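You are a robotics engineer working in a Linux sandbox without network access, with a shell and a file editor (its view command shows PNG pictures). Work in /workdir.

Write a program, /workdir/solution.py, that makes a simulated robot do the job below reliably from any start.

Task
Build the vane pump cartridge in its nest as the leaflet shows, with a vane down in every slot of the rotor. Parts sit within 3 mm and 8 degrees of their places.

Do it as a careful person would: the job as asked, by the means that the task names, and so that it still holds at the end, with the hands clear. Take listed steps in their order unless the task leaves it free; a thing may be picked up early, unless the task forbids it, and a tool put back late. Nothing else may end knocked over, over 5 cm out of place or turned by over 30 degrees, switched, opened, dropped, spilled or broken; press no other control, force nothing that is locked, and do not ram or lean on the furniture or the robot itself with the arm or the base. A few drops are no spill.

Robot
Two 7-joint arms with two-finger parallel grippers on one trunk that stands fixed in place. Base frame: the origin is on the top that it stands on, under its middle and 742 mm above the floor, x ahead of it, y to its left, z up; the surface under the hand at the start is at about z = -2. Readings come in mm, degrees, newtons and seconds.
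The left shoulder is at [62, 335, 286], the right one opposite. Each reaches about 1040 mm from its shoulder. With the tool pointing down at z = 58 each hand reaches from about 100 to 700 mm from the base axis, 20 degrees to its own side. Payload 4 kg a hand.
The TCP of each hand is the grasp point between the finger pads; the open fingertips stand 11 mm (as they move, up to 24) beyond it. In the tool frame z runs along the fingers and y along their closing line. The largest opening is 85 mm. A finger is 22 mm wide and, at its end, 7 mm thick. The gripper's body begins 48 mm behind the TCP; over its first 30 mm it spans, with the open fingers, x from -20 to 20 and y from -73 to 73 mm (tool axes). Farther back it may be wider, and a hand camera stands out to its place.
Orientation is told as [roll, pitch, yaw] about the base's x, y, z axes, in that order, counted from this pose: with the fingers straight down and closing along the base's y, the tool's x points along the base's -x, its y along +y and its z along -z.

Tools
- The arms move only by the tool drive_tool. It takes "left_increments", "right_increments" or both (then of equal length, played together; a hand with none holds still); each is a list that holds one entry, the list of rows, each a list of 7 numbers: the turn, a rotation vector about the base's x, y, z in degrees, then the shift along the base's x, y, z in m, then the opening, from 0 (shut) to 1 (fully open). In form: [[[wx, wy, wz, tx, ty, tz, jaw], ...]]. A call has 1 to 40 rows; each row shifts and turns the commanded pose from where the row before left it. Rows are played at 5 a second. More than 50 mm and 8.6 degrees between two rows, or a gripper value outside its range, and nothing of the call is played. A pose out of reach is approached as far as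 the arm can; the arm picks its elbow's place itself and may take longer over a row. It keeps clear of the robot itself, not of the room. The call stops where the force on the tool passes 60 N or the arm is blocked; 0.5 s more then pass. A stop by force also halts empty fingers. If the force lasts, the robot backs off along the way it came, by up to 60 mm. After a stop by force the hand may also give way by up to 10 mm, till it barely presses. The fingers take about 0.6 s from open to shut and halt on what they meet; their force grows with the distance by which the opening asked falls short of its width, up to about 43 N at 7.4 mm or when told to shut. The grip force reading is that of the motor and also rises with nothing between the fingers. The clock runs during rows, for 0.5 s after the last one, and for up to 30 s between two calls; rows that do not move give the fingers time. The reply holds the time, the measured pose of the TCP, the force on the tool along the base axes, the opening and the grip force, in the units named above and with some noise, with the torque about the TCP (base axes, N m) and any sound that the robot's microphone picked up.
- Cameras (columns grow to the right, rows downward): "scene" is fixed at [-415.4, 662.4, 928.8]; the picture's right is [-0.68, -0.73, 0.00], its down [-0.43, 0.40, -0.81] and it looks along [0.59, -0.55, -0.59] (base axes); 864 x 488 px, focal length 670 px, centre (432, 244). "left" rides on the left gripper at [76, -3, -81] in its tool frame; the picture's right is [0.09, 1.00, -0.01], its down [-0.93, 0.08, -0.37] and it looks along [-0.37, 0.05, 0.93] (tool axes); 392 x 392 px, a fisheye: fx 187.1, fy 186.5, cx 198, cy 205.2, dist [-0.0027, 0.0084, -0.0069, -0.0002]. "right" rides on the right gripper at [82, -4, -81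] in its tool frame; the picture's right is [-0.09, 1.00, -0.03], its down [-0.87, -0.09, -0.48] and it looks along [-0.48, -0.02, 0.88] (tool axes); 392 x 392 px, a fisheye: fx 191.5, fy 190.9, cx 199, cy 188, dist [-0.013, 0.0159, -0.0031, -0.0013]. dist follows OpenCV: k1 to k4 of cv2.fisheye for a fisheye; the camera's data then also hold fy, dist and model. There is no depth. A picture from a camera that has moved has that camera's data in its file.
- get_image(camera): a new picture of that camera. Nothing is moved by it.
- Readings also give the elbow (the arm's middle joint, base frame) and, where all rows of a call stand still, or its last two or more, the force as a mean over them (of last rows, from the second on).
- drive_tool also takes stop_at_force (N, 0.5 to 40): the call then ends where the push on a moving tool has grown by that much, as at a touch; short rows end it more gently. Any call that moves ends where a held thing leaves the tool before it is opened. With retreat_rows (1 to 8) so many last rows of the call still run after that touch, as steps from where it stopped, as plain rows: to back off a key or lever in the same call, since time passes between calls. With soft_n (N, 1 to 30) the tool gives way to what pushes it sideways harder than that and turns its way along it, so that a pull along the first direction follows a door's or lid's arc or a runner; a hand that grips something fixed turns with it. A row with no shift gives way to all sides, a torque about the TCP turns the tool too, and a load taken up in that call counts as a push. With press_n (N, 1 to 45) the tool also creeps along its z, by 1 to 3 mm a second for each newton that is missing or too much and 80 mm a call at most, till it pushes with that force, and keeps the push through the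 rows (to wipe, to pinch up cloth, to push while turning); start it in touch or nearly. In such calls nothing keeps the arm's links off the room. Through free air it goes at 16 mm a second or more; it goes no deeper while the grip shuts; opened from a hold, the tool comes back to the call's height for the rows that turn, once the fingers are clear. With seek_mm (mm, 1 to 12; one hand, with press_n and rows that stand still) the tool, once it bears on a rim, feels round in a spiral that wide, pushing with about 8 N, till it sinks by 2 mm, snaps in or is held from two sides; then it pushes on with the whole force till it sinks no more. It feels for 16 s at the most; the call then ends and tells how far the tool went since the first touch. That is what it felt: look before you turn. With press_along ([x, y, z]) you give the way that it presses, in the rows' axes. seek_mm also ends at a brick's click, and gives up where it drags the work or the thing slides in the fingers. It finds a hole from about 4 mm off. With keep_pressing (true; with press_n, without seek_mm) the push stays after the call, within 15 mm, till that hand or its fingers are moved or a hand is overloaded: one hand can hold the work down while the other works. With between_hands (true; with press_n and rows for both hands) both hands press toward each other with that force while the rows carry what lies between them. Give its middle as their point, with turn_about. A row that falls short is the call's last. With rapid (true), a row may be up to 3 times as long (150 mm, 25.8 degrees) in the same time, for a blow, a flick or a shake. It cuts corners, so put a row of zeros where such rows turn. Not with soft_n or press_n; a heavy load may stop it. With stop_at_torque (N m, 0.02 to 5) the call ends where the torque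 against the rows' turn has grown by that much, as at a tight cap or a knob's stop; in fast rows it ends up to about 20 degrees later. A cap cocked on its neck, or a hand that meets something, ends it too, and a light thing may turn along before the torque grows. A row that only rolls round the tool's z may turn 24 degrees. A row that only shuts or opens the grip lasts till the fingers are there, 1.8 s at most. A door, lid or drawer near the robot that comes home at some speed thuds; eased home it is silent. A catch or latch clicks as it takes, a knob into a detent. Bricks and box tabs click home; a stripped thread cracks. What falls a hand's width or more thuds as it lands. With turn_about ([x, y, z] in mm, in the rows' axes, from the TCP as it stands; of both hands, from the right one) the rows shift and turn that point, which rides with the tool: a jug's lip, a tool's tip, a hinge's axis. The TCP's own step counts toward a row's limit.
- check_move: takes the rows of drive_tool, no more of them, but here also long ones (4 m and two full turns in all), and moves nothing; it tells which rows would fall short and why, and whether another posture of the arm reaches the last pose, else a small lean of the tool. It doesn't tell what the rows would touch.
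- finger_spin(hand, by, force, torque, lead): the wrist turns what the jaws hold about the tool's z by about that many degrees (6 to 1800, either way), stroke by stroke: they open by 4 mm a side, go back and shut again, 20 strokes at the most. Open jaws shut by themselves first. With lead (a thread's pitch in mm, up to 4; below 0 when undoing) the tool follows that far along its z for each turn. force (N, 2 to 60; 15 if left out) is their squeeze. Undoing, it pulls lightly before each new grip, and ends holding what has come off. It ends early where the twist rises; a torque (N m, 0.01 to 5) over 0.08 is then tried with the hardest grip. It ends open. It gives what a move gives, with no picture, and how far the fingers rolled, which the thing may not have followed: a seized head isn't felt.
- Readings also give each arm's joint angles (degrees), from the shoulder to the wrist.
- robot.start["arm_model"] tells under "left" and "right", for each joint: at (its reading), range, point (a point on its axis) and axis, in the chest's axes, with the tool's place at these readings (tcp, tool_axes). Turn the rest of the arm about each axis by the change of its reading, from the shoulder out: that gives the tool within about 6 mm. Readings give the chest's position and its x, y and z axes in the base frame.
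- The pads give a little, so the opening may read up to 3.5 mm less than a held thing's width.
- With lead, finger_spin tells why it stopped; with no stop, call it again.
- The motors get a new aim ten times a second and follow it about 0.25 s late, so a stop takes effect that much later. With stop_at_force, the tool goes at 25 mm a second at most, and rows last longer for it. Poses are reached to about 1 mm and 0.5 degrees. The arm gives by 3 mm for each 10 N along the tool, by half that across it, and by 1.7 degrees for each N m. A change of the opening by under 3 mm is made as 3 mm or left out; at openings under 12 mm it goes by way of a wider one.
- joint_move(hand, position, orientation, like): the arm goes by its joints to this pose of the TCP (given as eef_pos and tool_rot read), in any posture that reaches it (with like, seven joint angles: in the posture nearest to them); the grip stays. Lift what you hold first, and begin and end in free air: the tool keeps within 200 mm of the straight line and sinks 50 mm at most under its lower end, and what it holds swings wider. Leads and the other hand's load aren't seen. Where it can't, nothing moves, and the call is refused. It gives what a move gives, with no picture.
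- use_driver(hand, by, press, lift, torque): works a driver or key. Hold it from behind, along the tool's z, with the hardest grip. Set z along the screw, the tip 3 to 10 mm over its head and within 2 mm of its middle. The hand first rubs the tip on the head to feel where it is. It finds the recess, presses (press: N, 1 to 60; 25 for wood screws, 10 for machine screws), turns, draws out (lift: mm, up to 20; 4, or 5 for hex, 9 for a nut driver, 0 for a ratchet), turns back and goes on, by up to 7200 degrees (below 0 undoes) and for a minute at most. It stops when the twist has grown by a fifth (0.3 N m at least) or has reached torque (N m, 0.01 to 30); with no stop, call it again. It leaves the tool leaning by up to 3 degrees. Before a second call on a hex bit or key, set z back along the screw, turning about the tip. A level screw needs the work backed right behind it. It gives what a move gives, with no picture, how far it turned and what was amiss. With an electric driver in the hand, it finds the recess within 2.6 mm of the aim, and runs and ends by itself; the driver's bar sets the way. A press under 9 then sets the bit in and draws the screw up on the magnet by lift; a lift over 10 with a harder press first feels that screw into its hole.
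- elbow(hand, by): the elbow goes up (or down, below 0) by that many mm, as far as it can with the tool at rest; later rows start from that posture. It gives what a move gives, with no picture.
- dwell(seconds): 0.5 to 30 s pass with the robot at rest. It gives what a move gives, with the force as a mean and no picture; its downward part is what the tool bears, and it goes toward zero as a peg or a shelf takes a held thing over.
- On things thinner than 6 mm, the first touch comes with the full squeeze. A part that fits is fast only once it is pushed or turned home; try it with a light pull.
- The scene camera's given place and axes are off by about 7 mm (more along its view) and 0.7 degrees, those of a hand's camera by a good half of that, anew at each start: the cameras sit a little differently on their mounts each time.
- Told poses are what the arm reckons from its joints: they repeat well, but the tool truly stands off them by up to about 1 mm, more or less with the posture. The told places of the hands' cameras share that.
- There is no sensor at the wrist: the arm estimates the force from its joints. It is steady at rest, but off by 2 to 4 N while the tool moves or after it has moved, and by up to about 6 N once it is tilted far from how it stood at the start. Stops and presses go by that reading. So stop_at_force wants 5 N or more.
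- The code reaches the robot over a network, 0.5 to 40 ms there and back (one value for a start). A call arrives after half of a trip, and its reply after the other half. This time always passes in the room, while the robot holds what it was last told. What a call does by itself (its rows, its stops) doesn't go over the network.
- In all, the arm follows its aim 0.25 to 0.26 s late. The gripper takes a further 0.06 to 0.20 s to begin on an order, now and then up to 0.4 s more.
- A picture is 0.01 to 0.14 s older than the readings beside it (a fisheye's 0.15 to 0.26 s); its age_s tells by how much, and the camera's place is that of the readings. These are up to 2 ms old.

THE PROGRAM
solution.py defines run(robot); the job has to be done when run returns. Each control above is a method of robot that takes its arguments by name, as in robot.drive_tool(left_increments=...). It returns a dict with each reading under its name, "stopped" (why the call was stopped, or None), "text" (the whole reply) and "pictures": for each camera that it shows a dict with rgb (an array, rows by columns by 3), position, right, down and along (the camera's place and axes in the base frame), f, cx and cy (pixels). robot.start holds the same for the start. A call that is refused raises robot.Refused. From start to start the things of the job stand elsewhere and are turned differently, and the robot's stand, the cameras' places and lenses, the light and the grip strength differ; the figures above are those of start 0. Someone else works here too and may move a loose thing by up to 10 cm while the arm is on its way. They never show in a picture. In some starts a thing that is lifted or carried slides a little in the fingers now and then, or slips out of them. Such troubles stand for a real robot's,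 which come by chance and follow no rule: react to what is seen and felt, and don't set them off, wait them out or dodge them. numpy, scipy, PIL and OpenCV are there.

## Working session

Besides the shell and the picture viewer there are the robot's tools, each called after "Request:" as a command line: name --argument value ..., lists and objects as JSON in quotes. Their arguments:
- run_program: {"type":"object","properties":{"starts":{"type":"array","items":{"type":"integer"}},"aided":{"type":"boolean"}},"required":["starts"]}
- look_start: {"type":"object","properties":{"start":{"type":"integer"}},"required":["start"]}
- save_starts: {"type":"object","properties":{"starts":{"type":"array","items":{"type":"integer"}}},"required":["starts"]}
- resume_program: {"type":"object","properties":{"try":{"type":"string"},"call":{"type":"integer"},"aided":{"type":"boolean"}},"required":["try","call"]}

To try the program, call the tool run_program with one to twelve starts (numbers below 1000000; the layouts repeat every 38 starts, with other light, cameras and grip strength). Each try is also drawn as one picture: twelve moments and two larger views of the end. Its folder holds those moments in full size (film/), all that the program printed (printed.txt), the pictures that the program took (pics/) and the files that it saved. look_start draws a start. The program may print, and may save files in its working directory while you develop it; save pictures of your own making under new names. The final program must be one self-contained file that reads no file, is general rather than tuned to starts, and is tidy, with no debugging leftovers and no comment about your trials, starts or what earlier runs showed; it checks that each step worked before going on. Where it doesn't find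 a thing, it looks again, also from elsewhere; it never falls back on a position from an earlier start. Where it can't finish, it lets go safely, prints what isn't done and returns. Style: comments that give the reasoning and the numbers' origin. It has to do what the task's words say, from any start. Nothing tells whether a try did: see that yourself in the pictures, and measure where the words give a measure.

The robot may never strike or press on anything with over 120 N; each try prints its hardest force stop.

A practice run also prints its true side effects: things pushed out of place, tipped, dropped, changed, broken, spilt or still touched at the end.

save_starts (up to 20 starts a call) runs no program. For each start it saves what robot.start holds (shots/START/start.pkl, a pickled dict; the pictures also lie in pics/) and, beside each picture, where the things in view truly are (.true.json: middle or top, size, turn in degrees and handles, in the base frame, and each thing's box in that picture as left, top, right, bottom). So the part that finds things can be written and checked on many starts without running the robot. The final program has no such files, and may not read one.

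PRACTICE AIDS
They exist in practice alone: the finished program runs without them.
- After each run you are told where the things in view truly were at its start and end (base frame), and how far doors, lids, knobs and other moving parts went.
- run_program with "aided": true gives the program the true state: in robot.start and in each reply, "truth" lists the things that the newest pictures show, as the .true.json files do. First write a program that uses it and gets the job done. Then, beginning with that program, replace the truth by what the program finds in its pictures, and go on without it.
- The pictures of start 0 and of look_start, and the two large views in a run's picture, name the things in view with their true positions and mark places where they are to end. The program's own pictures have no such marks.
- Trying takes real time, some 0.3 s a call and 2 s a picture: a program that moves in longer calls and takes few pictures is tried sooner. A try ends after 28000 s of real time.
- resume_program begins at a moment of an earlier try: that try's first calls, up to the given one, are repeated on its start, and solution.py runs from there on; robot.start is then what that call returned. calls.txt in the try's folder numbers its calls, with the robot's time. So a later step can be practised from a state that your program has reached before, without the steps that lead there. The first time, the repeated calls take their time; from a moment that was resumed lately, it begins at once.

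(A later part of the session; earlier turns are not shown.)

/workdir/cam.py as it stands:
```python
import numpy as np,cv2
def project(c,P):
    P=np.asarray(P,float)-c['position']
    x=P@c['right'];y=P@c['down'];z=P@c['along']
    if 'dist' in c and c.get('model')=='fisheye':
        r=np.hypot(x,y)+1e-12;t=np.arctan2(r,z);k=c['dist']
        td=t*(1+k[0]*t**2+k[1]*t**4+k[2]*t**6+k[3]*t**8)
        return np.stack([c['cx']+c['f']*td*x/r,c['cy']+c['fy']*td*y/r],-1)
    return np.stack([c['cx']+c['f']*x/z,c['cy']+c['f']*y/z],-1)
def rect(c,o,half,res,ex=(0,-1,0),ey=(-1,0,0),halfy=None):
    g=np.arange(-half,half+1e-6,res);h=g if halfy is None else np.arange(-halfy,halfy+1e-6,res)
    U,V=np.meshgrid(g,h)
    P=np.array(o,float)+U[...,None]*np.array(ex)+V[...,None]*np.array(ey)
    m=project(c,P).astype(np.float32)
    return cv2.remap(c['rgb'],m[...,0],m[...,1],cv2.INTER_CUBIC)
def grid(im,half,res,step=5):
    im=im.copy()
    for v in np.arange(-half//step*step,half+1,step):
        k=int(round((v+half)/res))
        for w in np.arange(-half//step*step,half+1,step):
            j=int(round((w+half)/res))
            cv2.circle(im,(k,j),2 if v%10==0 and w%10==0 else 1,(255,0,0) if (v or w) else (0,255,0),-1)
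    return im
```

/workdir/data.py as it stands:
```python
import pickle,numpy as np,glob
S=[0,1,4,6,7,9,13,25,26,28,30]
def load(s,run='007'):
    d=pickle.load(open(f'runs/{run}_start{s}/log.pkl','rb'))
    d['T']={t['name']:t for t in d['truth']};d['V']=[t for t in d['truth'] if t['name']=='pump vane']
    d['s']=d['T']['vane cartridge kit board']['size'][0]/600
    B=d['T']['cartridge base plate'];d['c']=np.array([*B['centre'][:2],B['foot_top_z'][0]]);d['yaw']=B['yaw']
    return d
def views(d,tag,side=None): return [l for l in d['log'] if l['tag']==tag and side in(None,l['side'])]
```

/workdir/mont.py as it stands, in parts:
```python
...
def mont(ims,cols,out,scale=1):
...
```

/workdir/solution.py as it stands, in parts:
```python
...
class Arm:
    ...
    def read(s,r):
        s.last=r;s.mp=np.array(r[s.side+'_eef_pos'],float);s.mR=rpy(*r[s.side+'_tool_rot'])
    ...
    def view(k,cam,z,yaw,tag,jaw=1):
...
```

View /workdir/v/a.png

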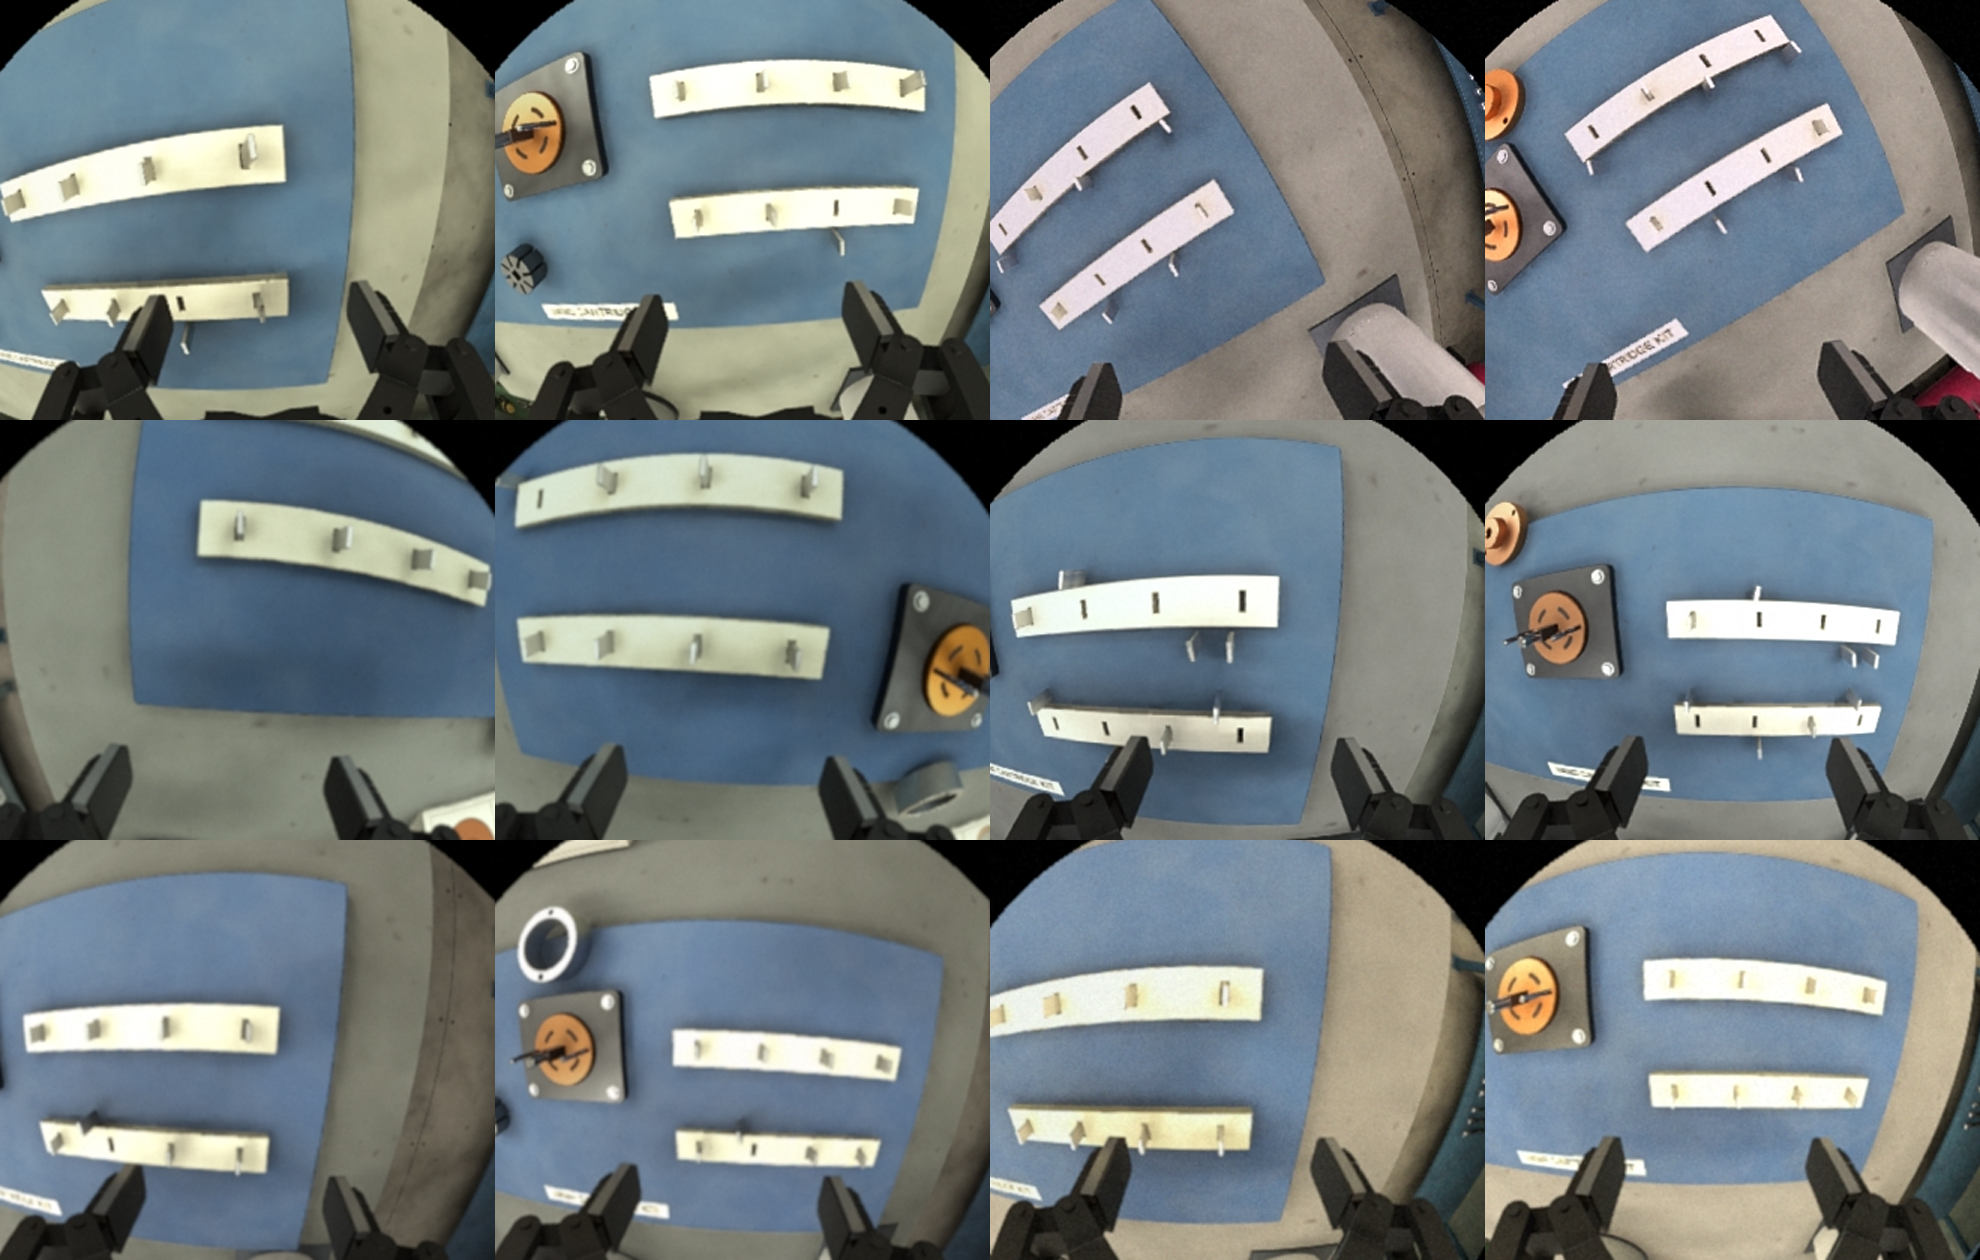

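```bash
cd /workdir
python3 -c "
from data import *;from mont import *;from cam import *
d=load(7);s=d['s'];a=np.radians(d['yaw']);ex=s*np.array([np.cos(a),np.sin(a),0]);ey=s*np.array([-np.sin(a),np.cos(a),0])
v=views(d,'nest','left')
A=grid(rect(v[-1]['pic'],d['c']+[0,0,8*s],60,.16,ex,-ey),60,.16)
f=views(d,'fing','left')
B=[cv2.resize(l['pic']['rgb'][190:315,70:320],None,fx=3,fy=3,interpolation=cv2.INTER_CUBIC) for l in f]
print([l['open'] for l in f])
mont([A,np.vstack([B[0],B[2]])],2,'v/a.png')
for l in views(d,'vanes')[:2]+views(d,'racks'): print(l['q'],l['elbow'],l['p'],l['cmd'])
for s in S:
  d=load(s)
  for k in ('left','right'):
    f=views(d,'fing',k)
    if f: l=f[0];c=l['pic'];print(s,k,np.round(l['R'].T@(c['position']-l['p']),1),np.round(l['R'].T@c['along'],2),c['f'],c['cx'],c['cy'])
"
```

```text
[85.2, 42.8, 0.0]
[36.5, 26.2, -23.8, 138.8, 32.2, 19.8, -116.8] [211.0, -225.8, 665.0] [ 208.5 -116.3   60.4] [ 270.47822711 -128.15684246   64.        ]
[0.4, 27.3, -57.3, 144.8, 50.7, 29.8, -129.3] [247.9, -337.0, 662.0] [ 210.4 -182.3   82.1] [ 271.63334372 -194.33342858   64.        ]
[13.2, 1.7, -43.0, 145.2, 2.2, 33.6, -86.1] [68.9, -335.1, 707.1] [ 156.9 -183.9  135.3] [ 218.10816377 -195.26771407  139.        ]
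0 left [ 75.3  -2.3 -80.8] [-0.37  0.05  0.93] 187.1 198.0 205.2
0 right [ 82.9  -3.3 -80.7] [-0.48 -0.02  0.88] 191.5 199.0 188.0
1 left [ 77.4   6.5 -81.7] [-0.39  0.03  0.92] 185.5 198.4 205.1
1 right [ 76.1   6.3 -77.2] [-0.48 -0.07  0.88] 176.8 192.1 192.4
4 left [ 79.6   1.7 -80.1] [-0.38  0.02  0.92] 188.5 204.9 193.2
4 right [ 77.1  -1.9 -81.4] [-0.47 -0.04  0.88] 175.6 201.9 207.8
6 right [ 85.6  -1.9 -83.4] [-0.48  0.02  0.87] 192.5 197.5 206.7
7 left [ 78.3   0.4 -79.7] [-0.37  0.02  0.93] 191.7 195.7 206.1
7 right [ 76.8  -1.7 -78.8] [-0.36  0.07  0.93] 186.3 185.2 202.0
9 left [ 77.    3.2 -79.4] [-0.47  0.05  0.88] 188.7 201.7 201.7
9 right [ 80.   6. -82.] [-0.39  0.03  0.92] 181.1 202.9 184.2
25 left [ 85.   -2.3 -82.5] [-0.49  0.04  0.87] 187.1 197.6 200.0
25 right [ 78.1   0.7 -79.5] [-0.39 -0.04  0.92] 176.5 189.6 193.9
26 left [ 79.7   5.7 -84.7] [-0.37  0.    0.93] 191.1 194.5 194.6
26 right [ 78.9   1.7 -83.2] [-0.38  0.    0.92] 187.6 195.3 199.9
28 left [ 78.6   2.2 -82. ] [-0.43  0.03  0.9 ] 192.7 197.4 194.7
28 right [ 78.5  -5.3 -81.7] [-0.47  0.06  0.88] 179.7 188.7 193.3
30 left [ 85.5   4.2 -84. ] [-0.49  0.07  0.87] 175.8 192.9 195.8
30 right [ 76.3   5.3 -80.4] [-0.42 -0.04  0.91] 178.6 188.3 184.2
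```

View /workdir/v/a.png

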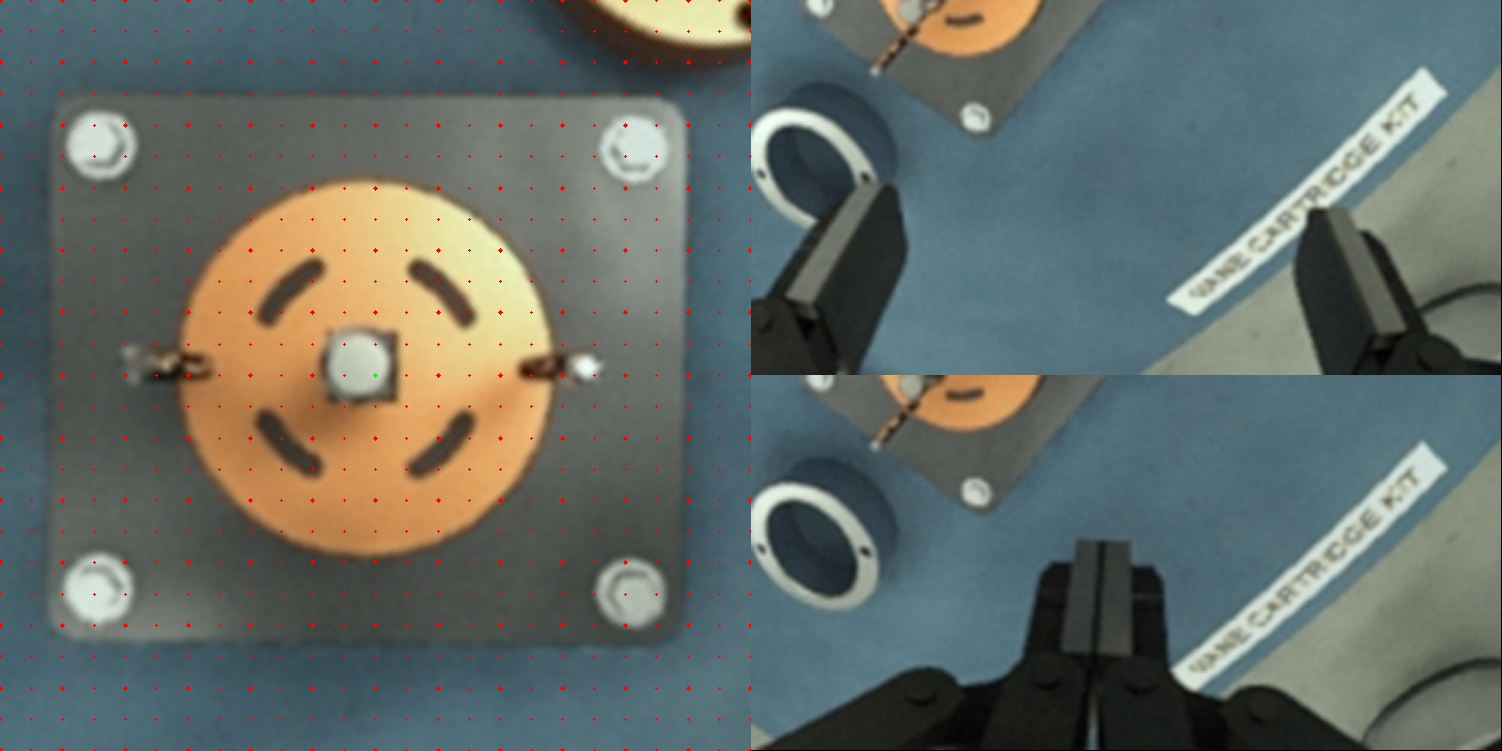

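```bash
cd /workdir; mkdir -p src
cat > src/p1_geom.py <<'E'
import itertools

import cv2
import numpy as np
from scipy import ndimage
from scipy.spatial.transform import Rotation

UP = np.array([0.0, 0.0, 1.0])


# ---------------------------------------------------------------------------
# Poses (4 x 4 matrices, mm) and small helpers; angles are in degrees
# ---------------------------------------------------------------------------

def pose(place=(0, 0, 0), axes=None):
    matrix = np.eye(4)
    matrix[:3, 3] = place
    if axes is not None:
        matrix[:3, :3] = axes
    return matrix


def turn(vector):
    return cv2.Rodrigues(np.radians(np.asarray(vector, float)))[0]


def turn_vector(axes):
    return Rotation.from_matrix(axes).as_rotvec(degrees=True)


def flat_pose(place, yaw=0.0):
    return pose(place, turn([0, 0, yaw]))


def inverse(matrix):
    return pose(-matrix[:3, :3].T @ matrix[:3, 3], matrix[:3, :3].T)


def apply(matrix, points):
    return np.asarray(points, float) @ matrix[:3, :3].T + matrix[:3, 3]


def nudged(matrix, step):
    """The pose shifted by step[:3] and turned by step[3:6], in its own axes."""
    return matrix @ pose(step[:3], turn(step[3:6]))


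def shifted(matrix, shift):
    return pose(shift) @ matrix


def yaw_of(matrix):
    return np.degrees(np.arctan2(matrix[1, 0] - matrix[0, 1], matrix[0, 0] + matrix[1, 1]))


def tilt_of(matrix):
    return np.degrees(np.arccos(np.clip(matrix[2, 2], -1, 1)))


def wrap(angle, period=360.0):
    return (angle + period / 2) % period - period / 2


def heading(angle):
    angle = np.radians(angle)
    return np.stack([np.cos(angle), np.sin(angle), np.zeros_like(angle)], -1)


def length(vectors):
    return np.linalg.norm(vectors, axis=-1)


def unit(vectors):
    return vectors / (length(vectors)[..., None] + 1e-12)


def grid(xs, ys, z=0.0):
    x, y = np.meshgrid(xs, ys)
    return np.stack([x, y, np.full(x.shape, float(z))], -1)


def box_hides(eye, points, low, high):
    """Which points an axis-parallel box hides from the eye."""
    ray = points - eye
    ray = np.where(np.abs(ray) < 1e-9, 1e-9, ray)
    a, b = (np.asarray(low) - eye) / ray, (np.asarray(high) - eye) / ray
    enter, leave = np.minimum(a, b).max(-1), np.maximum(a, b).min(-1)
    return (enter < leave) & (enter < 1) & (leave > 0)


def post_hides(eye, points, x, y, radius, foot, top):
    """Which points an upright cylinder hides from an eye above it."""
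    ray = eye - points
    rise = np.maximum(ray[..., 2], 1e-6)
    first = np.maximum((foot - points[..., 2]) / rise, 0)
    last = (top - points[..., 2]) / rise
    to_axis = np.array([x, y]) - points[..., :2]
    nearest = (to_axis * ray[..., :2]).sum(-1) / ((ray[..., :2] ** 2).sum(-1) + 1e-9)
    nearest = np.clip(nearest, first, last)
    return (last > 1e-4) & (length(to_axis - nearest[..., None] * ray[..., :2]) < radius)


def fingertip(opening):
    """How far the fingertips stand beyond the TCP.

    They swing on a 57 mm parallelogram: 24 mm when shut, 11 mm when open.
    """
    sine = opening / 2 / 57.15 - 0.101
    return 24.0 + 57.15 * (np.sqrt(1 - sine ** 2) - 0.9949)


# ---------------------------------------------------------------------------
# Pictures
# ---------------------------------------------------------------------------

def camera_pose(picture):
    axes = np.stack([picture[name] for name in ("right", "down", "along")], 1)
    u, _, vt = np.linalg.svd(axes)
    return pose(picture["position"], u @ vt)


class View:
    """A picture with its lens and its place. `arm` carries the camera, if any."""

    def __init__(self, picture, arm=None):
        self.rgb = np.asarray(picture["rgb"], np.float32)
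        self.smooth = cv2.GaussianBlur(self.rgb, (0, 0), 0.6)
        self.focal = np.array([picture["f"], picture.get("fy", picture["f"])])
        self.centre = np.array([picture["cx"], picture["cy"]])
        self.dist = picture["dist"] if picture.get("model") == "fisheye" else None
        self.told = camera_pose(picture)
        self.arm = arm
        if arm is not None:
            self.tool = self.told @ inverse(arm.told_mount)
            self.opening = arm.opening

    @property
    def camera(self):
        return self.told if self.arm is None else self.tool @ self.arm.mount

    def pixels(self, local):
        """Pixels of points given in the camera's own axes."""
        if self.dist is None:
            return self.centre + self.focal * local[..., :2] / np.maximum(local[..., 2:], 1.0)
        off_axis = length(local[..., :2]) + 1e-9
        angle = np.arctan2(off_axis, local[..., 2])
        square = np.minimum(angle * angle, 2.0)
        k = self.dist
        bent = angle * (1 + square * (k[0] + square * (k[1] + square * (k[2] + square * k[3]))))
        return self.centre + self.focal * local[..., :2] * (bent / off_axis)[..., None]

    def project(self, points):
        return self.pixels(apply(inverse(self.camera), points))

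    def shows(self, points, mind_gripper=True):
        """Which points lie in the picture and not behind the camera's own gripper."""
        pixels = self.project(points)
        size = np.array(self.rgb.shape[1::-1])
        seen = ((pixels > 3) & (pixels < size - 4)).all(-1)
        if self.dist is not None:  # the fisheye's disc ends about 1.1 rad off its axis
            seen &= length((pixels - self.centre) / self.focal) < 1.04
        if self.arm is not None and mind_gripper:
            eye, local = self.arm.mount[:3, 3], apply(inverse(self.tool), points)
            half, tip = self.opening / 2, fingertip(self.opening)
            seen &= ~box_hides(eye, local, (-22, -75, -150), (22, 75, tip - 36))
            for side in ((1, 1, 1), (1, -1, 1)):
                seen &= ~box_hides(eye * side, local * side,
                                   (-12, half - 1, -60), (12, half + 9, tip + 1.5))
                seen &= ~box_hides(eye * side, local * side,
                                   (-12, half + 5, -60), (12, half + 17, tip - 6))
        return seen

    def colours(self, points):
        return lookup(self.smooth, self.project(points))


def lookup(image, pixels):
    """The image's values at any array of pixel positions."""
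    flat = pixels.reshape(-1, 2).astype(np.float32)
    count = len(flat)
    flat = np.concatenate([flat, np.zeros((1024 - count % 1024, 2), np.float32)])
    values = cv2.remap(image, flat.reshape(-1, 1024, 2), None, cv2.INTER_CUBIC)
    return values.reshape(len(flat), -1)[:count].reshape(pixels.shape[:-1] + image.shape[2:])


# ---------------------------------------------------------------------------
# Edge models and how they are fitted to pictures
# ---------------------------------------------------------------------------

class Edges:
    """Sample points on a thing's edges, in its own frame.

    across: the direction across the edge, in the face that it bounds.
    wall:   from the edge to the other end of the wall below it.
    sign:   +1 where the picture gets lighter along `across`, -1 darker, 0 either.
    posts:  upright cylinders (x, y, radius, foot, top) that may hide samples.
    """

    def __init__(self, points, along, across, wall=0.0, sign=0, posts=()):
        self.points = np.asarray(points, float)
        self.along = np.broadcast_to(along, self.points.shape)
        self.across = np.broadcast_to(across, self.points.shape)
        self.wall = np.broadcast_to(wall, len(self.points))
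        self.sign = np.broadcast_to(sign, len(self.points))
        self.posts = list(posts)

    @staticmethod
    def join(pieces, scale=1.0, posts=()):
        def all_of(name):
            return np.concatenate([getattr(piece, name) for piece in pieces])
        return Edges(all_of("points") * scale, all_of("along"), all_of("across"),
                     all_of("wall") * scale, all_of("sign"),
                     [np.multiply(post, scale) for post in posts])


def arc(x, y, z, radius, count, span=(0, 360), hole=False, **more):
    angles = span[0] + (span[1] - span[0]) * (np.arange(count) + 0.5) / count
    out = heading(angles)
    return Edges((x, y, z) + radius * out, heading(angles + 90), -out if hole else out, **more)


def line(start, end, across, count, **more):
    start, end = np.asarray(start, float), np.asarray(end, float)
    share = (np.arange(count)[:, None] + 0.5) / count
    return Edges(start + share * (end - start), unit(end - start), np.asarray(across, float), **more)


def visible_samples(view, edges, place, mind_gripper=True):
    """Samples that show as clean edges: (indices, pixels, pixel normals)."""
    eye = apply(inverse(place), view.camera[:3, 3])
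    points = apply(place, edges.points)
    seen = view.shows(points, mind_gripper)
    for post in edges.posts:
        seen &= ~post_hides(eye, edges.points, *post)
    pixels = view.project(points)
    along = unit(view.project(apply(place, edges.points + 0.1 * edges.along)) - pixels)
    normals = along[:, ::-1] * (1, -1)
    across = view.project(apply(place, edges.points + 0.1 * edges.across)) - pixels
    normals *= np.where((normals * across).sum(-1) < 0, -1, 1)[:, None]
    # A wall that shows as a sliver blurs into the edge above it and shifts it.
    foot = view.project(apply(place, edges.points - edges.wall[:, None] * UP))
    sliver = ((foot - pixels) * normals).sum(-1)
    seen &= (sliver < 0.5) | (sliver > 3.0)
    index = np.flatnonzero(seen)
    return index, pixels[index], normals[index]


def edge_profiles(view, pixels, normals, sign, offsets):
    """Colour gradient (grey levels a pixel) at offsets along each normal."""
    step = offsets[1] - offsets[0]
    stations = np.append(offsets - step / 2, offsets[-1] + step / 2)
    spots = pixels[:, None] + stations[:, None] * normals[:, None]
    along = normals[:, None, ::-1] * (1, -1)
    colours = sum(lookup(view.smooth, spots + k * along) for k in (-1, 0, 1)) / 3
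    change = np.diff(colours, axis=1) / step
    strength = length(change) / np.sqrt(3)
    return np.where(sign[:, None] * change.sum(-1) < 0, 0, strength)


class Matches:
    """Where a picture shows the edges that a model expects within `reach` pixels."""

    def __init__(self, view, edges, place, reach, mind_gripper=True):
        index, pixels, normals = visible_samples(view, edges, place, mind_gripper)
        offsets = np.arange(-reach - 0.5, reach + 0.51, 0.5)
        strength = edge_profiles(view, pixels, normals, edges.sign[index], offsets)
        inner = strength[:, 1:-1]
        peaks = (inner >= strength[:, :-2]) & (inner > strength[:, 2:])
        merit = peaks * inner * np.exp(-0.5 * (offsets[1:-1] / reach) ** 2)
        rows, best = np.arange(len(index)), merit.argmax(1)
        before, at, after = (strength[rows, best + k] for k in range(3))
        vertex = 0.5 * (before - after) / np.minimum(before - 2 * at + after, -1e-6)
        offset = offsets[best + 1] + 0.5 * np.clip(vertex, -0.5, 0.5)
        found = peaks[rows, best] & (at > 2.5)  # grain alone gives 1 to 2 levels a pixel
        self.view, self.expected = view, len(index)
        self.index, self.normals = index[found], normals[found]
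        self.pixels = (pixels + offset[:, None] * normals)[found]
        self.weight = np.minimum(at[found] / 10, 1)

    def misses(self, in_camera, points):
        """Pixels by which the model, at this pose in the camera's axes, misses the edges."""
        pixels = self.view.pixels(apply(in_camera, points[self.index]))
        return ((pixels - self.pixels) * self.normals).sum(-1)


EDGE_NOISE = 0.3  # pixels


def solve(misses, weight, values, spread, tolerance, rounds=3):
    """Robust Gauss-Newton steps. `spread` is how far each value may stray from zero."""
    values, spread = np.array(values, float), np.asarray(spread, float)
    free = np.flatnonzero(spread > 0)
    now = misses(values)
    steps = np.minimum(spread, 1.0) * 1e-3
    slopes = np.stack([(misses(values + steps[k] * (np.arange(len(values)) == k)) - now) / steps[k]
                       for k in free], 1)
    for _ in range(rounds):
        trust = weight / (1 + (now / tolerance) ** 2) ** 2 / EDGE_NOISE ** 2
        normal = slopes.T @ (slopes * trust[:, None]) + np.diag(spread[free] ** -2)
        pull = slopes.T @ (trust * now) + values[free] / spread[free] ** 2
        values[free] -= np.linalg.solve(normal, pull)
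        now = misses(values)
    return values, now


def fit_pose(views, edges, start, spread, reaches=(5, 3, 2, 1.5), in_hand=False):
    """Fit a model to pictures: (pose, share of its visible edges that were found).

    With in_hand the pose is in the tool's frame, else in the base frame.
    """
    step, share = np.zeros(6), 0.0
    frames = [view.tool if in_hand else np.eye(4) for view in views]
    lenses = [inverse(view.camera) @ frame for view, frame in zip(views, frames)]
    for reach in reaches:
        place = nudged(start, step)
        found = [Matches(view, edges, frame @ place, reach) for view, frame in zip(views, frames)]
        weight = np.concatenate([m.weight for m in found])
        if len(weight) < 8:
            return place, 0.0

        def misses(trial):
            moved = nudged(start, trial)
            return np.concatenate([m.misses(lens @ moved, edges.points)
                                   for m, lens in zip(found, lenses)])

        step, left = solve(misses, weight, step, spread, 0.6 * reach)
        share = (np.abs(left) < 0.7).sum() / sum(m.expected for m in found)
    return nudged(start, step), share
E
cat > dev.py <<'E'
import glob,sys
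from data import *;from mont import *
for f in sorted(glob.glob('/workdir/src/p*.py')): exec(compile(open(f).read(),f,'exec'))
class FakeArm: pass
def mkviews(d):
    arms={}
    for l in d['log']:
        k=l['side']
        if k not in arms:
            a=arms[k]=FakeArm();a.side=k
            st=d['start'];Rr=Rotation.from_euler('xyz',st[k+'_tool_rot'],degrees=True).as_matrix()@np.diag([-1.,1,-1])
            a.told_mount=inverse(pose(st[k+'_eef_pos'],Rr))@camera_pose(st['pictures'][k]);a.mount=a.told_mount.copy()
        arms[k].opening=l['open'];l['v']=View(l['pic'],arms[k])
    d['arms']=arms
    return d
def V(d,tag,side=None): return [l['v'] for l in views(d,tag,side)]
def overlay(view,items,zoom=4,half=None,mind=True,size=None):
    px=[]
    for e,T in items:
        i,p,n=visible_samples(view,e,T,mind);px.append(p)
    allp=np.concatenate([view.project(apply(T,e.points)) for e,T in items])
    c=(allp.min(0)+allp.max(0))/2;h=half or (np.ptp(allp,axis=0).max()/2+8)
    if size: zoom=size/(2*h)
    n=int(2*h*zoom);M=np.array([[zoom,0,-(c[0]-h)*zoom],[0,zoom,-(c[1]-h)*zoom]])
    im=np.clip(cv2.warpAffine(view.rgb,M,(n,n),flags=cv2.INTER_CUBIC),0,255).astype(np.uint8)
    for p,col in zip(px,[(255,0,0),(0,255,0),(255,0,255),(0,255,255)]*9):
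        for q in p: cv2.circle(im,tuple(np.round((M[:,:2]@q+M[:,2])*16).astype(int)),16,col,-1,cv2.LINE_AA,4)
    return im
E
cat > dim_nest.py <<'E'
from dev import *
np.set_printoptions(precision=2,suppress=True,linewidth=200)
names='a b hn bx by rw hw rp hp rk wk ak'.split()
D0=np.array([50.5,43,8,42,35,5.5,9,29,12,17.2,1.5,17.])
def model(D,s):
    a,b,hn,bx,by,rw,hw,rp,hp,rk,wk,ak=D
    P=[arc(0,0,hp,rp,60,wall=4,sign=0)]
    for k in (1,-1):
        P+=[line((k*a,-36,hn),(k*a,36,hn),(k,0,0),14,wall=8),line((-44,k*b,hn),(44,k*b,hn),(0,k,0),16,wall=8)]
        for j in (1,-1): P.append(arc(k*bx,j*by,hw,rw,12,sign=-1))
    for m in (45,135,225,315):
        P+=[arc(0,0,hp,rk+wk,6,(m-16,m+16),sign=1),arc(0,0,hp,rk-wk,6,(m-16,m+16),sign=-1)]
        for k in (1,-1):
            c=rk*heading(m+k*ak);P.append(arc(c[0],c[1],hp,wk,3,(m+k*(ak+90)-50,m+k*(ak+90)+50),sign=1))
    return Edges.join(P,s,[(0,0,7.5,12,57),(25,0,3.5,12,46),(-25,0,3.5,12,46)])
res=[];out={}
for st in S:
    d=mkviews(load(st));s=d['s']
    for k,arm in d['arms'].items():
        vs=V(d,'nest',k)
        if len(vs)<5: continue
        n=len(vs);T0=flat_pose(d['c'],d['yaw'])
        x=np.zeros(12+len(D0)+3*n);sp=np.r_[3,3,0,.5,.5,.5, 3,3,5,0,0,1, np.ones(len(D0)), np.full(3*n,.02)]
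        sp[12+8]=0
        for reach in (6,4,3,2,1.5,1.5):
            arm.mount=pose(x[:3])@arm.told_mount@pose(axes=turn(x[3:6]))
            f=[Matches(v,model(D0+x[12:12+len(D0)],s),shifted(nudged(T0,x[6:12]),x[12+len(D0):].reshape(-1,3)[i]),reach) for i,v in enumerate(vs)]
            def mis(x):
                m=pose(x[:3])@arm.told_mount@pose(axes=turn(x[3:6]));T=nudged(T0,x[6:12]);pts=model(D0+x[12:12+len(D0)],s).points;o=x[12+len(D0):].reshape(-1,3)
                return np.concatenate([q.misses(inverse(q.view.tool@m)@shifted(T,o[i]),pts) for i,q in enumerate(f)])
            sp2=sp.copy()
            if reach>3: sp2[12:]=0
            x,r=solve(mis,np.concatenate([q.weight for q in f]),x,sp2,.6*reach)
        print(st,k,n,'mount',x[:6],'T',x[6:12][[0,1,2,5]],'med',np.median(abs(r)).round(2),'off',abs(x[12+len(D0):]).max().round(2))
        res.append(D0+x[12:12+len(D0)]);out[st,k]=x[:12]
print(names);print(np.mean(res,0));print(np.std(res,0))
pickle.dump(out,open('cal0.pkl','wb'))
E
time python3 dim_nest.py
```

```text
0 left 8 mount [-1.66  3.59  0.    0.09 -0.1  -0.14] T [-0.53  0.66  3.84 -0.32] med 0.13 off 0.09
0 right 8 mount [-0.79  0.73  0.   -0.16  0.22 -0.07] T [-0.27  0.05  3.35 -0.51] med 0.12 off 0.05
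1 left 8 mount [-3.81  0.78  0.    0.38 -0.16  0.  ] T [ 0.01  0.29 13.6  -0.18] med 0.18 off 0.04
1 right 8 mount [ 1.4  -4.73  0.   -0.2   0.46  0.3 ] T [-0.8  -0.16 -3.02 -0.16] med 0.19 off 0.08
4 left 8 mount [ 1.36 -0.98  0.    0.13  0.13 -0.39] T [-0.8  -0.61  8.78 -0.59] med 0.16 off 0.11
4 right 8 mount [-4.29 -2.37  0.    0.5   0.3  -0.06] T [ 1.04  0.44  6.38 -0.53] med 0.13 off 0.05
6 right 8 mount [-3.7  -1.78  0.    0.1   0.13 -0.2 ] T [-1.18  0.52  4.   -0.04] med 0.2 off 0.06
7 left 8 mount [ 0.52  1.7   0.   -0.3  -0.04 -0.14] T [-0.54 -0.25  2.61 -0.31] med 0.12 off 0.06
7 right 8 mount [-2.61 -2.15  0.    0.18 -0.13  0.12] T [-0.39  0.06  9.73 -0.27] med 0.11 off 0.09
9 left 8 mount [-3.82 -3.01  0.   -0.6   0.17 -0.3 ] T [ 0.22  0.78  0.68 -0.14] med 0.13 off 0.07
9 right 8 mount [ 5.    4.29  0.   -2.32 -0.73  0.38] T [ 2.21  0.85 -1.13  0.71] med 0.56 off 0.01
13 left 8 mount [ 0.23 -3.24  0.   -0.05  0.56  0.28] T [ 0.16 -1.46  7.4  -0.31] med 0.16 off 0.07
13 right 8 mount [-1.53 -0.03  0.    0.12 -0.07  0.05] T [-0.38 -0.41  0.83 -0.52] med 0.13 off 0.05
25 left 8 mount [ 2.3  -1.65  0.   -0.32 -0.21 -0.23] T [-0.38  0.33 -0.42 -0.35] med 0.13 off 0.09
25 right 8 mount [-2.99 -1.63  0.   -0.16 -0.03 -0.2 ] T [-0.17  0.26  0.03 -0.43] med 0.11 off 0.05
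26 left 8 mount [ 2.76  2.49  0.    0.26  0.02 -0.08] T [ 0.85 -0.37  2.06  0.26] med 0.18 off 0.07
26 right 8 mount [ 1.14  1.77  0.    0.34  0.57 -0.35] T [ 0.6   0.01 -4.72  0.42] med 0.19 off 0.06
28 left 8 mount [ 0.6  -0.96  0.    0.17  0.36  0.32] T [-0.3  -0.5   3.21  0.42] med 0.14 off 0.08
28 right 8 mount [-2.86  0.65  0.    0.03  0.19  0.25] T [ 0.   -0.51  3.64  0.2 ] med 0.15 off 0.07
30 left 8 mount [ 1.37  1.42  0.   -0.5   0.09  0.13] T [-0.05  0.76  3.36 -0.1 ] med 0.12 off 0.07
30 right 8 mount [ 1.97 -2.11  0.   -0.24  0.71 -0.42] T [-0.19  0.16 -2.42  0.06] med 0.12 off 0.07
['a', 'b', 'hn', 'bx', 'by', 'rw', 'hw', 'rp', 'hp', 'rk', 'wk', 'ak']
[50.41 43.24  6.64 41.96 34.99  5.31  7.06 28.23 12.   17.01  1.7  16.14]
[0.23 0.56 0.57 0.2  0.1  0.15 0.2  0.1  0.   0.22 0.14 0.24]
real	0m11.154s
user	0m17.243s
sys	0m0.401s
```

```bash
cd /workdir; cat > t.py <<'E'
from dev import *
from cam import grid as gg
cal=pickle.load(open('cal0.pkl','rb'))
acc=[[],[],[],[]]
for st in S:
    d=mkviews(load(st))
    for k,arm in d['arms'].items():
        f=V(d,'fing',k)
        if len(f)<3 or (st,k) not in cal or (st,k)==(9,'right'): continue
        x=cal[st,k];arm.mount=pose([x[0],x[1],x[8]])@arm.told_mount@pose(axes=turn(x[3:6]))
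        for i,v in enumerate(f):
            g=grid(np.arange(-30,30.01,.125),np.arange(-30,30.01,.125))
            P=np.stack([g[...,2]+11,g[...,0]+v.opening/2,-g[...,1]+fingertip(v.opening)-20],-1)
            acc[i].append(v.colours(apply(v.tool,P)))
        v=f[0];P=np.stack([g[...,0],g[...,2]+v.opening/2,-g[...,1]+fingertip(v.opening)-20],-1)
        acc[3].append(v.colours(apply(v.tool,P)))
mont([gg(np.clip(np.median(a,0)*1.8,0,255).astype(np.uint8),30,.125) for a in acc],4,'v/a.png')
E
python3 t.py
```

```text
(no output)
```

View /workdir/v/a.png

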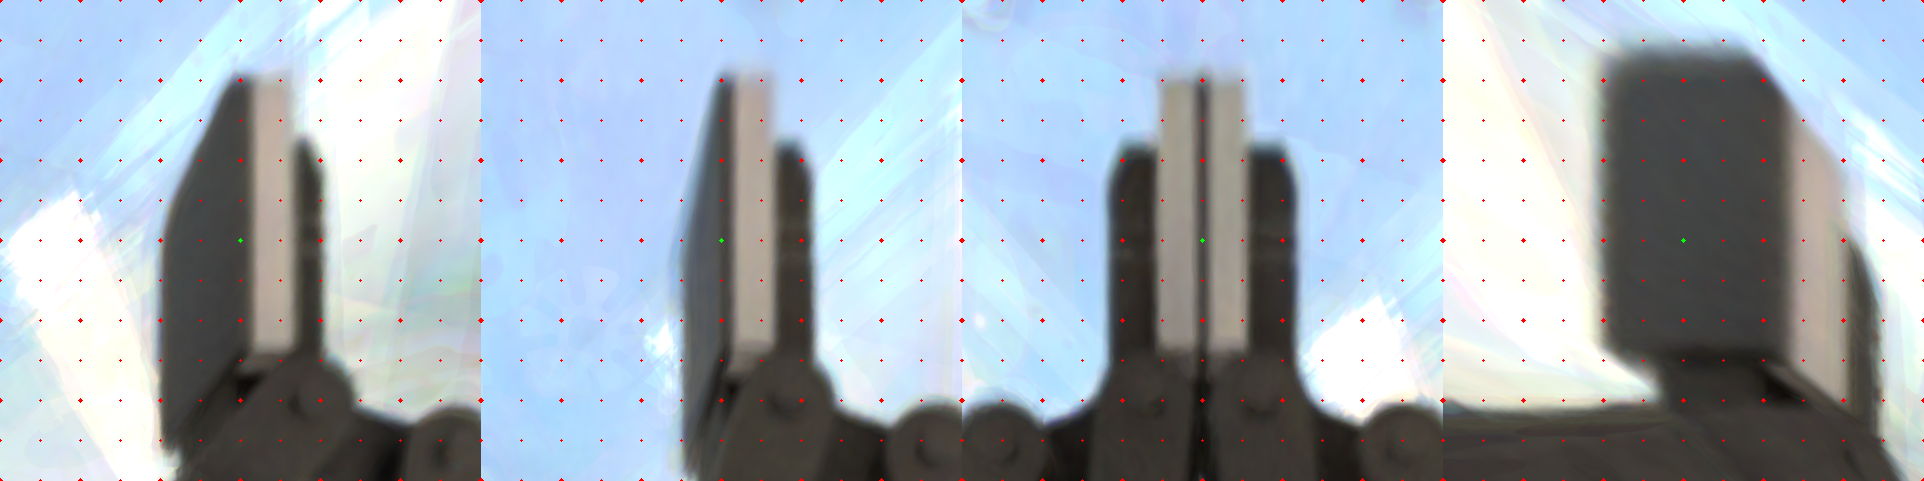

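```bash
cd /workdir; cat > dim_f.py <<'E'
from dev import *
np.set_printoptions(precision=2,suppress=True,linewidth=200)
cal=pickle.load(open('cal0.pkl','rb'))
names='bx by rw hw rp rk wk ak | xf y0 zt zt2 xs ys1 ys2 xb yb zb zs dz'.replace('|','').split()
D0=np.array([42,35,5.3,7,28.23,17,1.7,16.1, -10.5,.7,1,.8,11,1.4,6.6,7,12.5,-4,-33.5,0])
def nest(D,s):
    bx,by,rw,hw,rp,rk,wk,ak=D[:8];hp=12
    P=[arc(0,0,hp,rp,60,wall=6,sign=0)]
    for k in (1,-1):
        for j in (1,-1): P.append(arc(k*bx,j*by,hw,rw,12,sign=-1))
    for m in (45,135,225,315):
        P+=[arc(0,0,hp,rk+wk,6,(m-16,m+16),sign=1),arc(0,0,hp,rk-wk,6,(m-16,m+16),sign=-1)]
        for k in (1,-1):
            c=rk*heading(m+k*ak);P.append(arc(c[0],c[1],hp,wk,3,(m+k*(ak+90)-50,m+k*(ak+90)+50),sign=1))
    return Edges.join(P,s,[(0,0,7.5,12,57),(25,0,3.5,12,46),(-25,0,3.5,12,46)]+[(k*42,j*35,4.6,7,11) for k in(1,-1) for j in (1,-1)])
def fing(D,o):
    xf,y0,zt,zt2,xs,ys1,ys2,xb,yb,zb,zs,dz=D[8:]
    if o<.5:o=-1.9
    P=[]
    for k in (1,-1):
        L=lambda a,b,c,n,sg:P.append(line((np.array(a)+(0,o/2,fingertip(o)+dz*o/85))*(1,k,1),(np.array(b)+(0,o/2,fingertip(o)+dz*o/85))*(1,k,1),np.array(c)*(1,k,1),n,sign=sg))
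        if o>30:
            L((xf,y0,-30),(xf,y0,-4),(-1,0,0),10,1);L((-7,y0,zt),(7,y0,zt),(0,0,1),8,1)
            L((xs,ys1,-31),(xs,ys1,-2),(0,1,0),12,1)
        L((xs,2.5,zt2),(xs,5.5,zt2),(0,0,1),4,0)
        L((xs,ys2,-31),(xs,ys2,-11),(0,1,0),10,-1)
        L((xb,yb,-28),(xb,yb,-11),(0,1,0),10,1)
        if o<60: L((xb,8.5,zb),(xb,10.5,zb),(0,0,1),2,1)
    return Edges.join(P)
J=[]
for st in S:
    d=mkviews(load(st))
    for k,arm in d['arms'].items():
        f=V(d,'fing',k)
        if len(f)<3 or (st,k) not in cal or (st,k)==(9,'right'): continue
        x=cal[st,k].copy();x[2]=x[8];x[8]=0
        J.append(dict(st=st,k=k,arm=arm,f=f,n=V(d,'nest',k),s=d['s'],T0=flat_pose(d['c'],d['yaw']),x=np.r_[x,np.zeros(6)]))
sp=np.r_[5,5,10,.5,.5,.5, 1,1,.5,.1,.1,1,np.full(6,.15)];nD=len(D0);D=D0.copy()
for reach in (3,2,1.5,1.5,1.5):
    H=np.eye(nD)*1.;g=(D-D0)*1.
    for j in J:
        arm=j['arm'];M=lambda x:pose(x[:3])@arm.told_mount@pose(axes=turn(x[3:6]))
        TT=lambda x,i:shifted(nudged(j['T0'],x[6:12]),x[9+3*i:12+3*i] if i in(1,2) else (0,0,0))
        x=j['x'];arm.mount=M(x)
        fn=[Matches(v,nest(D,j['s']),TT(x,i),reach) for i,v in enumerate(j['n'])];ff=[Matches(v,fing(D,v.opening),v.tool,reach,False) for v in j['f']]
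        def mis(z):
            x=z[:18];m=M(x);pts=nest(z[18:],j['s']).points
            return np.concatenate([q.misses(inverse(q.view.tool@m)@TT(x,i),pts) for i,q in enumerate(fn)]+[q.misses(inverse(m),fing(z[18:],q.view.opening).points) for q in ff])
        z=np.r_[x,D];r=mis(z);A=np.stack([(mis(z+1e-3*e)-r)/1e-3 for e in np.eye(len(z))],1)
        w=np.concatenate([q.weight for q in fn+ff])/(1+(r/(.6*reach))**2)**2/.09
        N=A.T@(A*w[:,None]);b=A.T@(w*r);N[:18,:18]+=np.diag(sp**-2);b[:18]+=x/sp**2
        j['N']=N;j['b']=b;Ni=np.linalg.inv(N[:18,:18]);H+=N[18:,18:]-N[18:,:18]@Ni@N[:18,18:];g+=b[18:]-N[18:,:18]@Ni@b[:18]
        nf=sum(len(q.weight) for q in ff);j['r']=(np.median(abs(r[:-nf])),np.median(abs(r[-nf:])))
    dD=-np.linalg.solve(H,g);D+=dD
    for j in J: j['x']-=np.linalg.solve(j['N'][:18,:18],j['b'][:18]+j['N'][:18,18:]@dD)
for j in J: print(j['st'],j['k'],j['x'],np.array(j['r']))
print(dict(zip(names,D.round(2).tolist())))
pickle.dump({(j['st'],j['k']):j['x'] for j in J},open('cal1.pkl','wb'))
E
time python3 dim_f.py | tr -s ' '
```

```text
0 left [-1.61 3.03 3.57 0.04 0.04 -0.07 -0.68 0.71 0.29 -0.11 -0.05 -0.3 0.03 -0.08 0.09 0.14 -0.28 -0.03] [0.1 0.12]
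0 right [-0.71 0.55 4.01 -0.29 0.22 -0.05 -0.15 -0.21 -0.42 -0.09 -0.03 -0.5 0.06 -0.19 0.12 -0.07 0.39 0.09] [0.11 0.13]
1 left [-2.93 0.58 11.96 0.16 -0.16 -0.03 0.12 0.71 1.39 0. 0.35 -0.17 -0.15 0.45 -0.16 -0.15 -0.17 -0.29] [0.15 0.11]
1 right [ 1.1 -4.14 -3.61 -0.22 0.32 0.21 -0.46 -0.3 0.62 -0.11 0.26 -0.17 0.27 0.02 -0.01 -0.17 0.26 -0.1 ] [0.15 0.07]
4 left [ 1.83 -0.96 8.74 0.07 0.18 -0.35 -0.4 -0.61 0.01 0.01 0.09 -0.6 0.47 0.38 0.05 -0.02 0.11 -0.01] [0.14 0.08]
4 right [-4.28 -2.69 5.31 0.4 0.31 -0. 1.08 0.13 0.98 -0.06 -0. -0.55 0.19 -0.31 -0.23 0.01 0.21 -0.04] [0.12 0.12]
6 right [-3.39 -2.08 4.38 0.03 0.3 -0.09 -1.38 0.3 -0.15 -0.05 0.42 0.02 0.21 0.24 -0.02 -0.11 0.18 -0.07] [0.18 0.25]
7 left [ 0.56 1.55 3.33 -0.36 0.04 -0.11 -0.63 -0.4 -0.73 -0.1 0.14 -0.29 0.1 -0.27 0.03 0.04 -0.04 -0.08] [0.1 0.13]
7 right [-2.38 -1.95 9.93 0.08 -0.14 0.1 -0.25 0.04 -0.22 -0.03 -0.06 -0.28 0.15 0.22 -0.04 0.1 0.22 0.07] [0.11 0.11]
9 left [-4.03 -3.26 0.47 -0.6 0.3 -0.22 0.14 0.54 0.39 -0.06 -0.04 -0.11 0.13 -0.3 0.09 0.12 0.12 0. ] [0.12 0.14]
25 left [ 1.76 -2.02 -0.26 -0.32 -0.14 -0.19 -0.85 0.06 -0.11 -0.03 0.06 -0.35 -0.21 -0.29 -0.02 0.65 0.01 -0.12] [0.1 0.17]
25 right [-2.43 -1.61 0.54 -0.31 -0.02 -0.19 -0.23 0.42 -0.28 0.06 -0.01 -0.41 -0.08 0.16 0.2 0.12 -0.11 0.01] [0.1 0.1]
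26 left [ 3.2 1.57 2.64 0.03 0.11 -0.03 0.34 -0.05 -0.4 -0.26 0.42 0.24 -0.38 0.01 0.07 0.27 -0.54 0.26] [0.14 0.11]
26 right [ 1.53 2.07 -4.87 0.26 0.43 -0.39 0.39 0.05 0.12 -0.21 0.18 0.41 -0.11 -0.24 0.06 0.02 -0.22 -0.12] [0.18 0.19]
28 left [ 0.91 -1.3 2.32 0.12 0.44 0.39 -0.14 -0.38 0.78 -0.02 -0.03 0.42 0.2 0.36 -0.15 0.07 -0.03 -0.12] [0.11 0.12]
28 right [-2.07 1.16 3.61 -0.14 0.18 0.21 0.14 0.09 0.16 0.07 -0.04 0.25 -0.37 0.53 0.3 -0.35 -0.19 -0.04] [0.13 0.18]
30 left [ 1.77 1.52 3.25 -0.54 0.1 0.12 0.26 0.87 0.15 0. -0. -0.06 0.17 0.24 -0.01 -0.19 0.15 -0.19] [0.12 0.1 ]
30 right [ 2.29 -2.09 -2.08 -0.37 0.76 -0.38 0.01 0.3 -0.45 0.01 -0.11 0.06 -0.11 0.14 -0.09 -0.27 0.12 -0.19] [0.12 0.12]
{'bx': 42.01, 'by': 35.02, 'rw': 5.26, 'hw': 6.84, 'rp': 28.19, 'rk': 16.96, 'wk': 1.73, 'ak': 16.19, 'xf': -10.82, 'y0': 0.13, 'zt': 3.84, 'zt2': 0.49, 'xs': 11.13, 'ys1': 1.5, 'ys2': 6.7, 'xb': 7.09, 'yb': 13.41, 'zb': -2.69, 'zs': -33.5, 'dz': 0.07}
real	0m12.680s
user	0m21.035s
sys	0m0.771s
```

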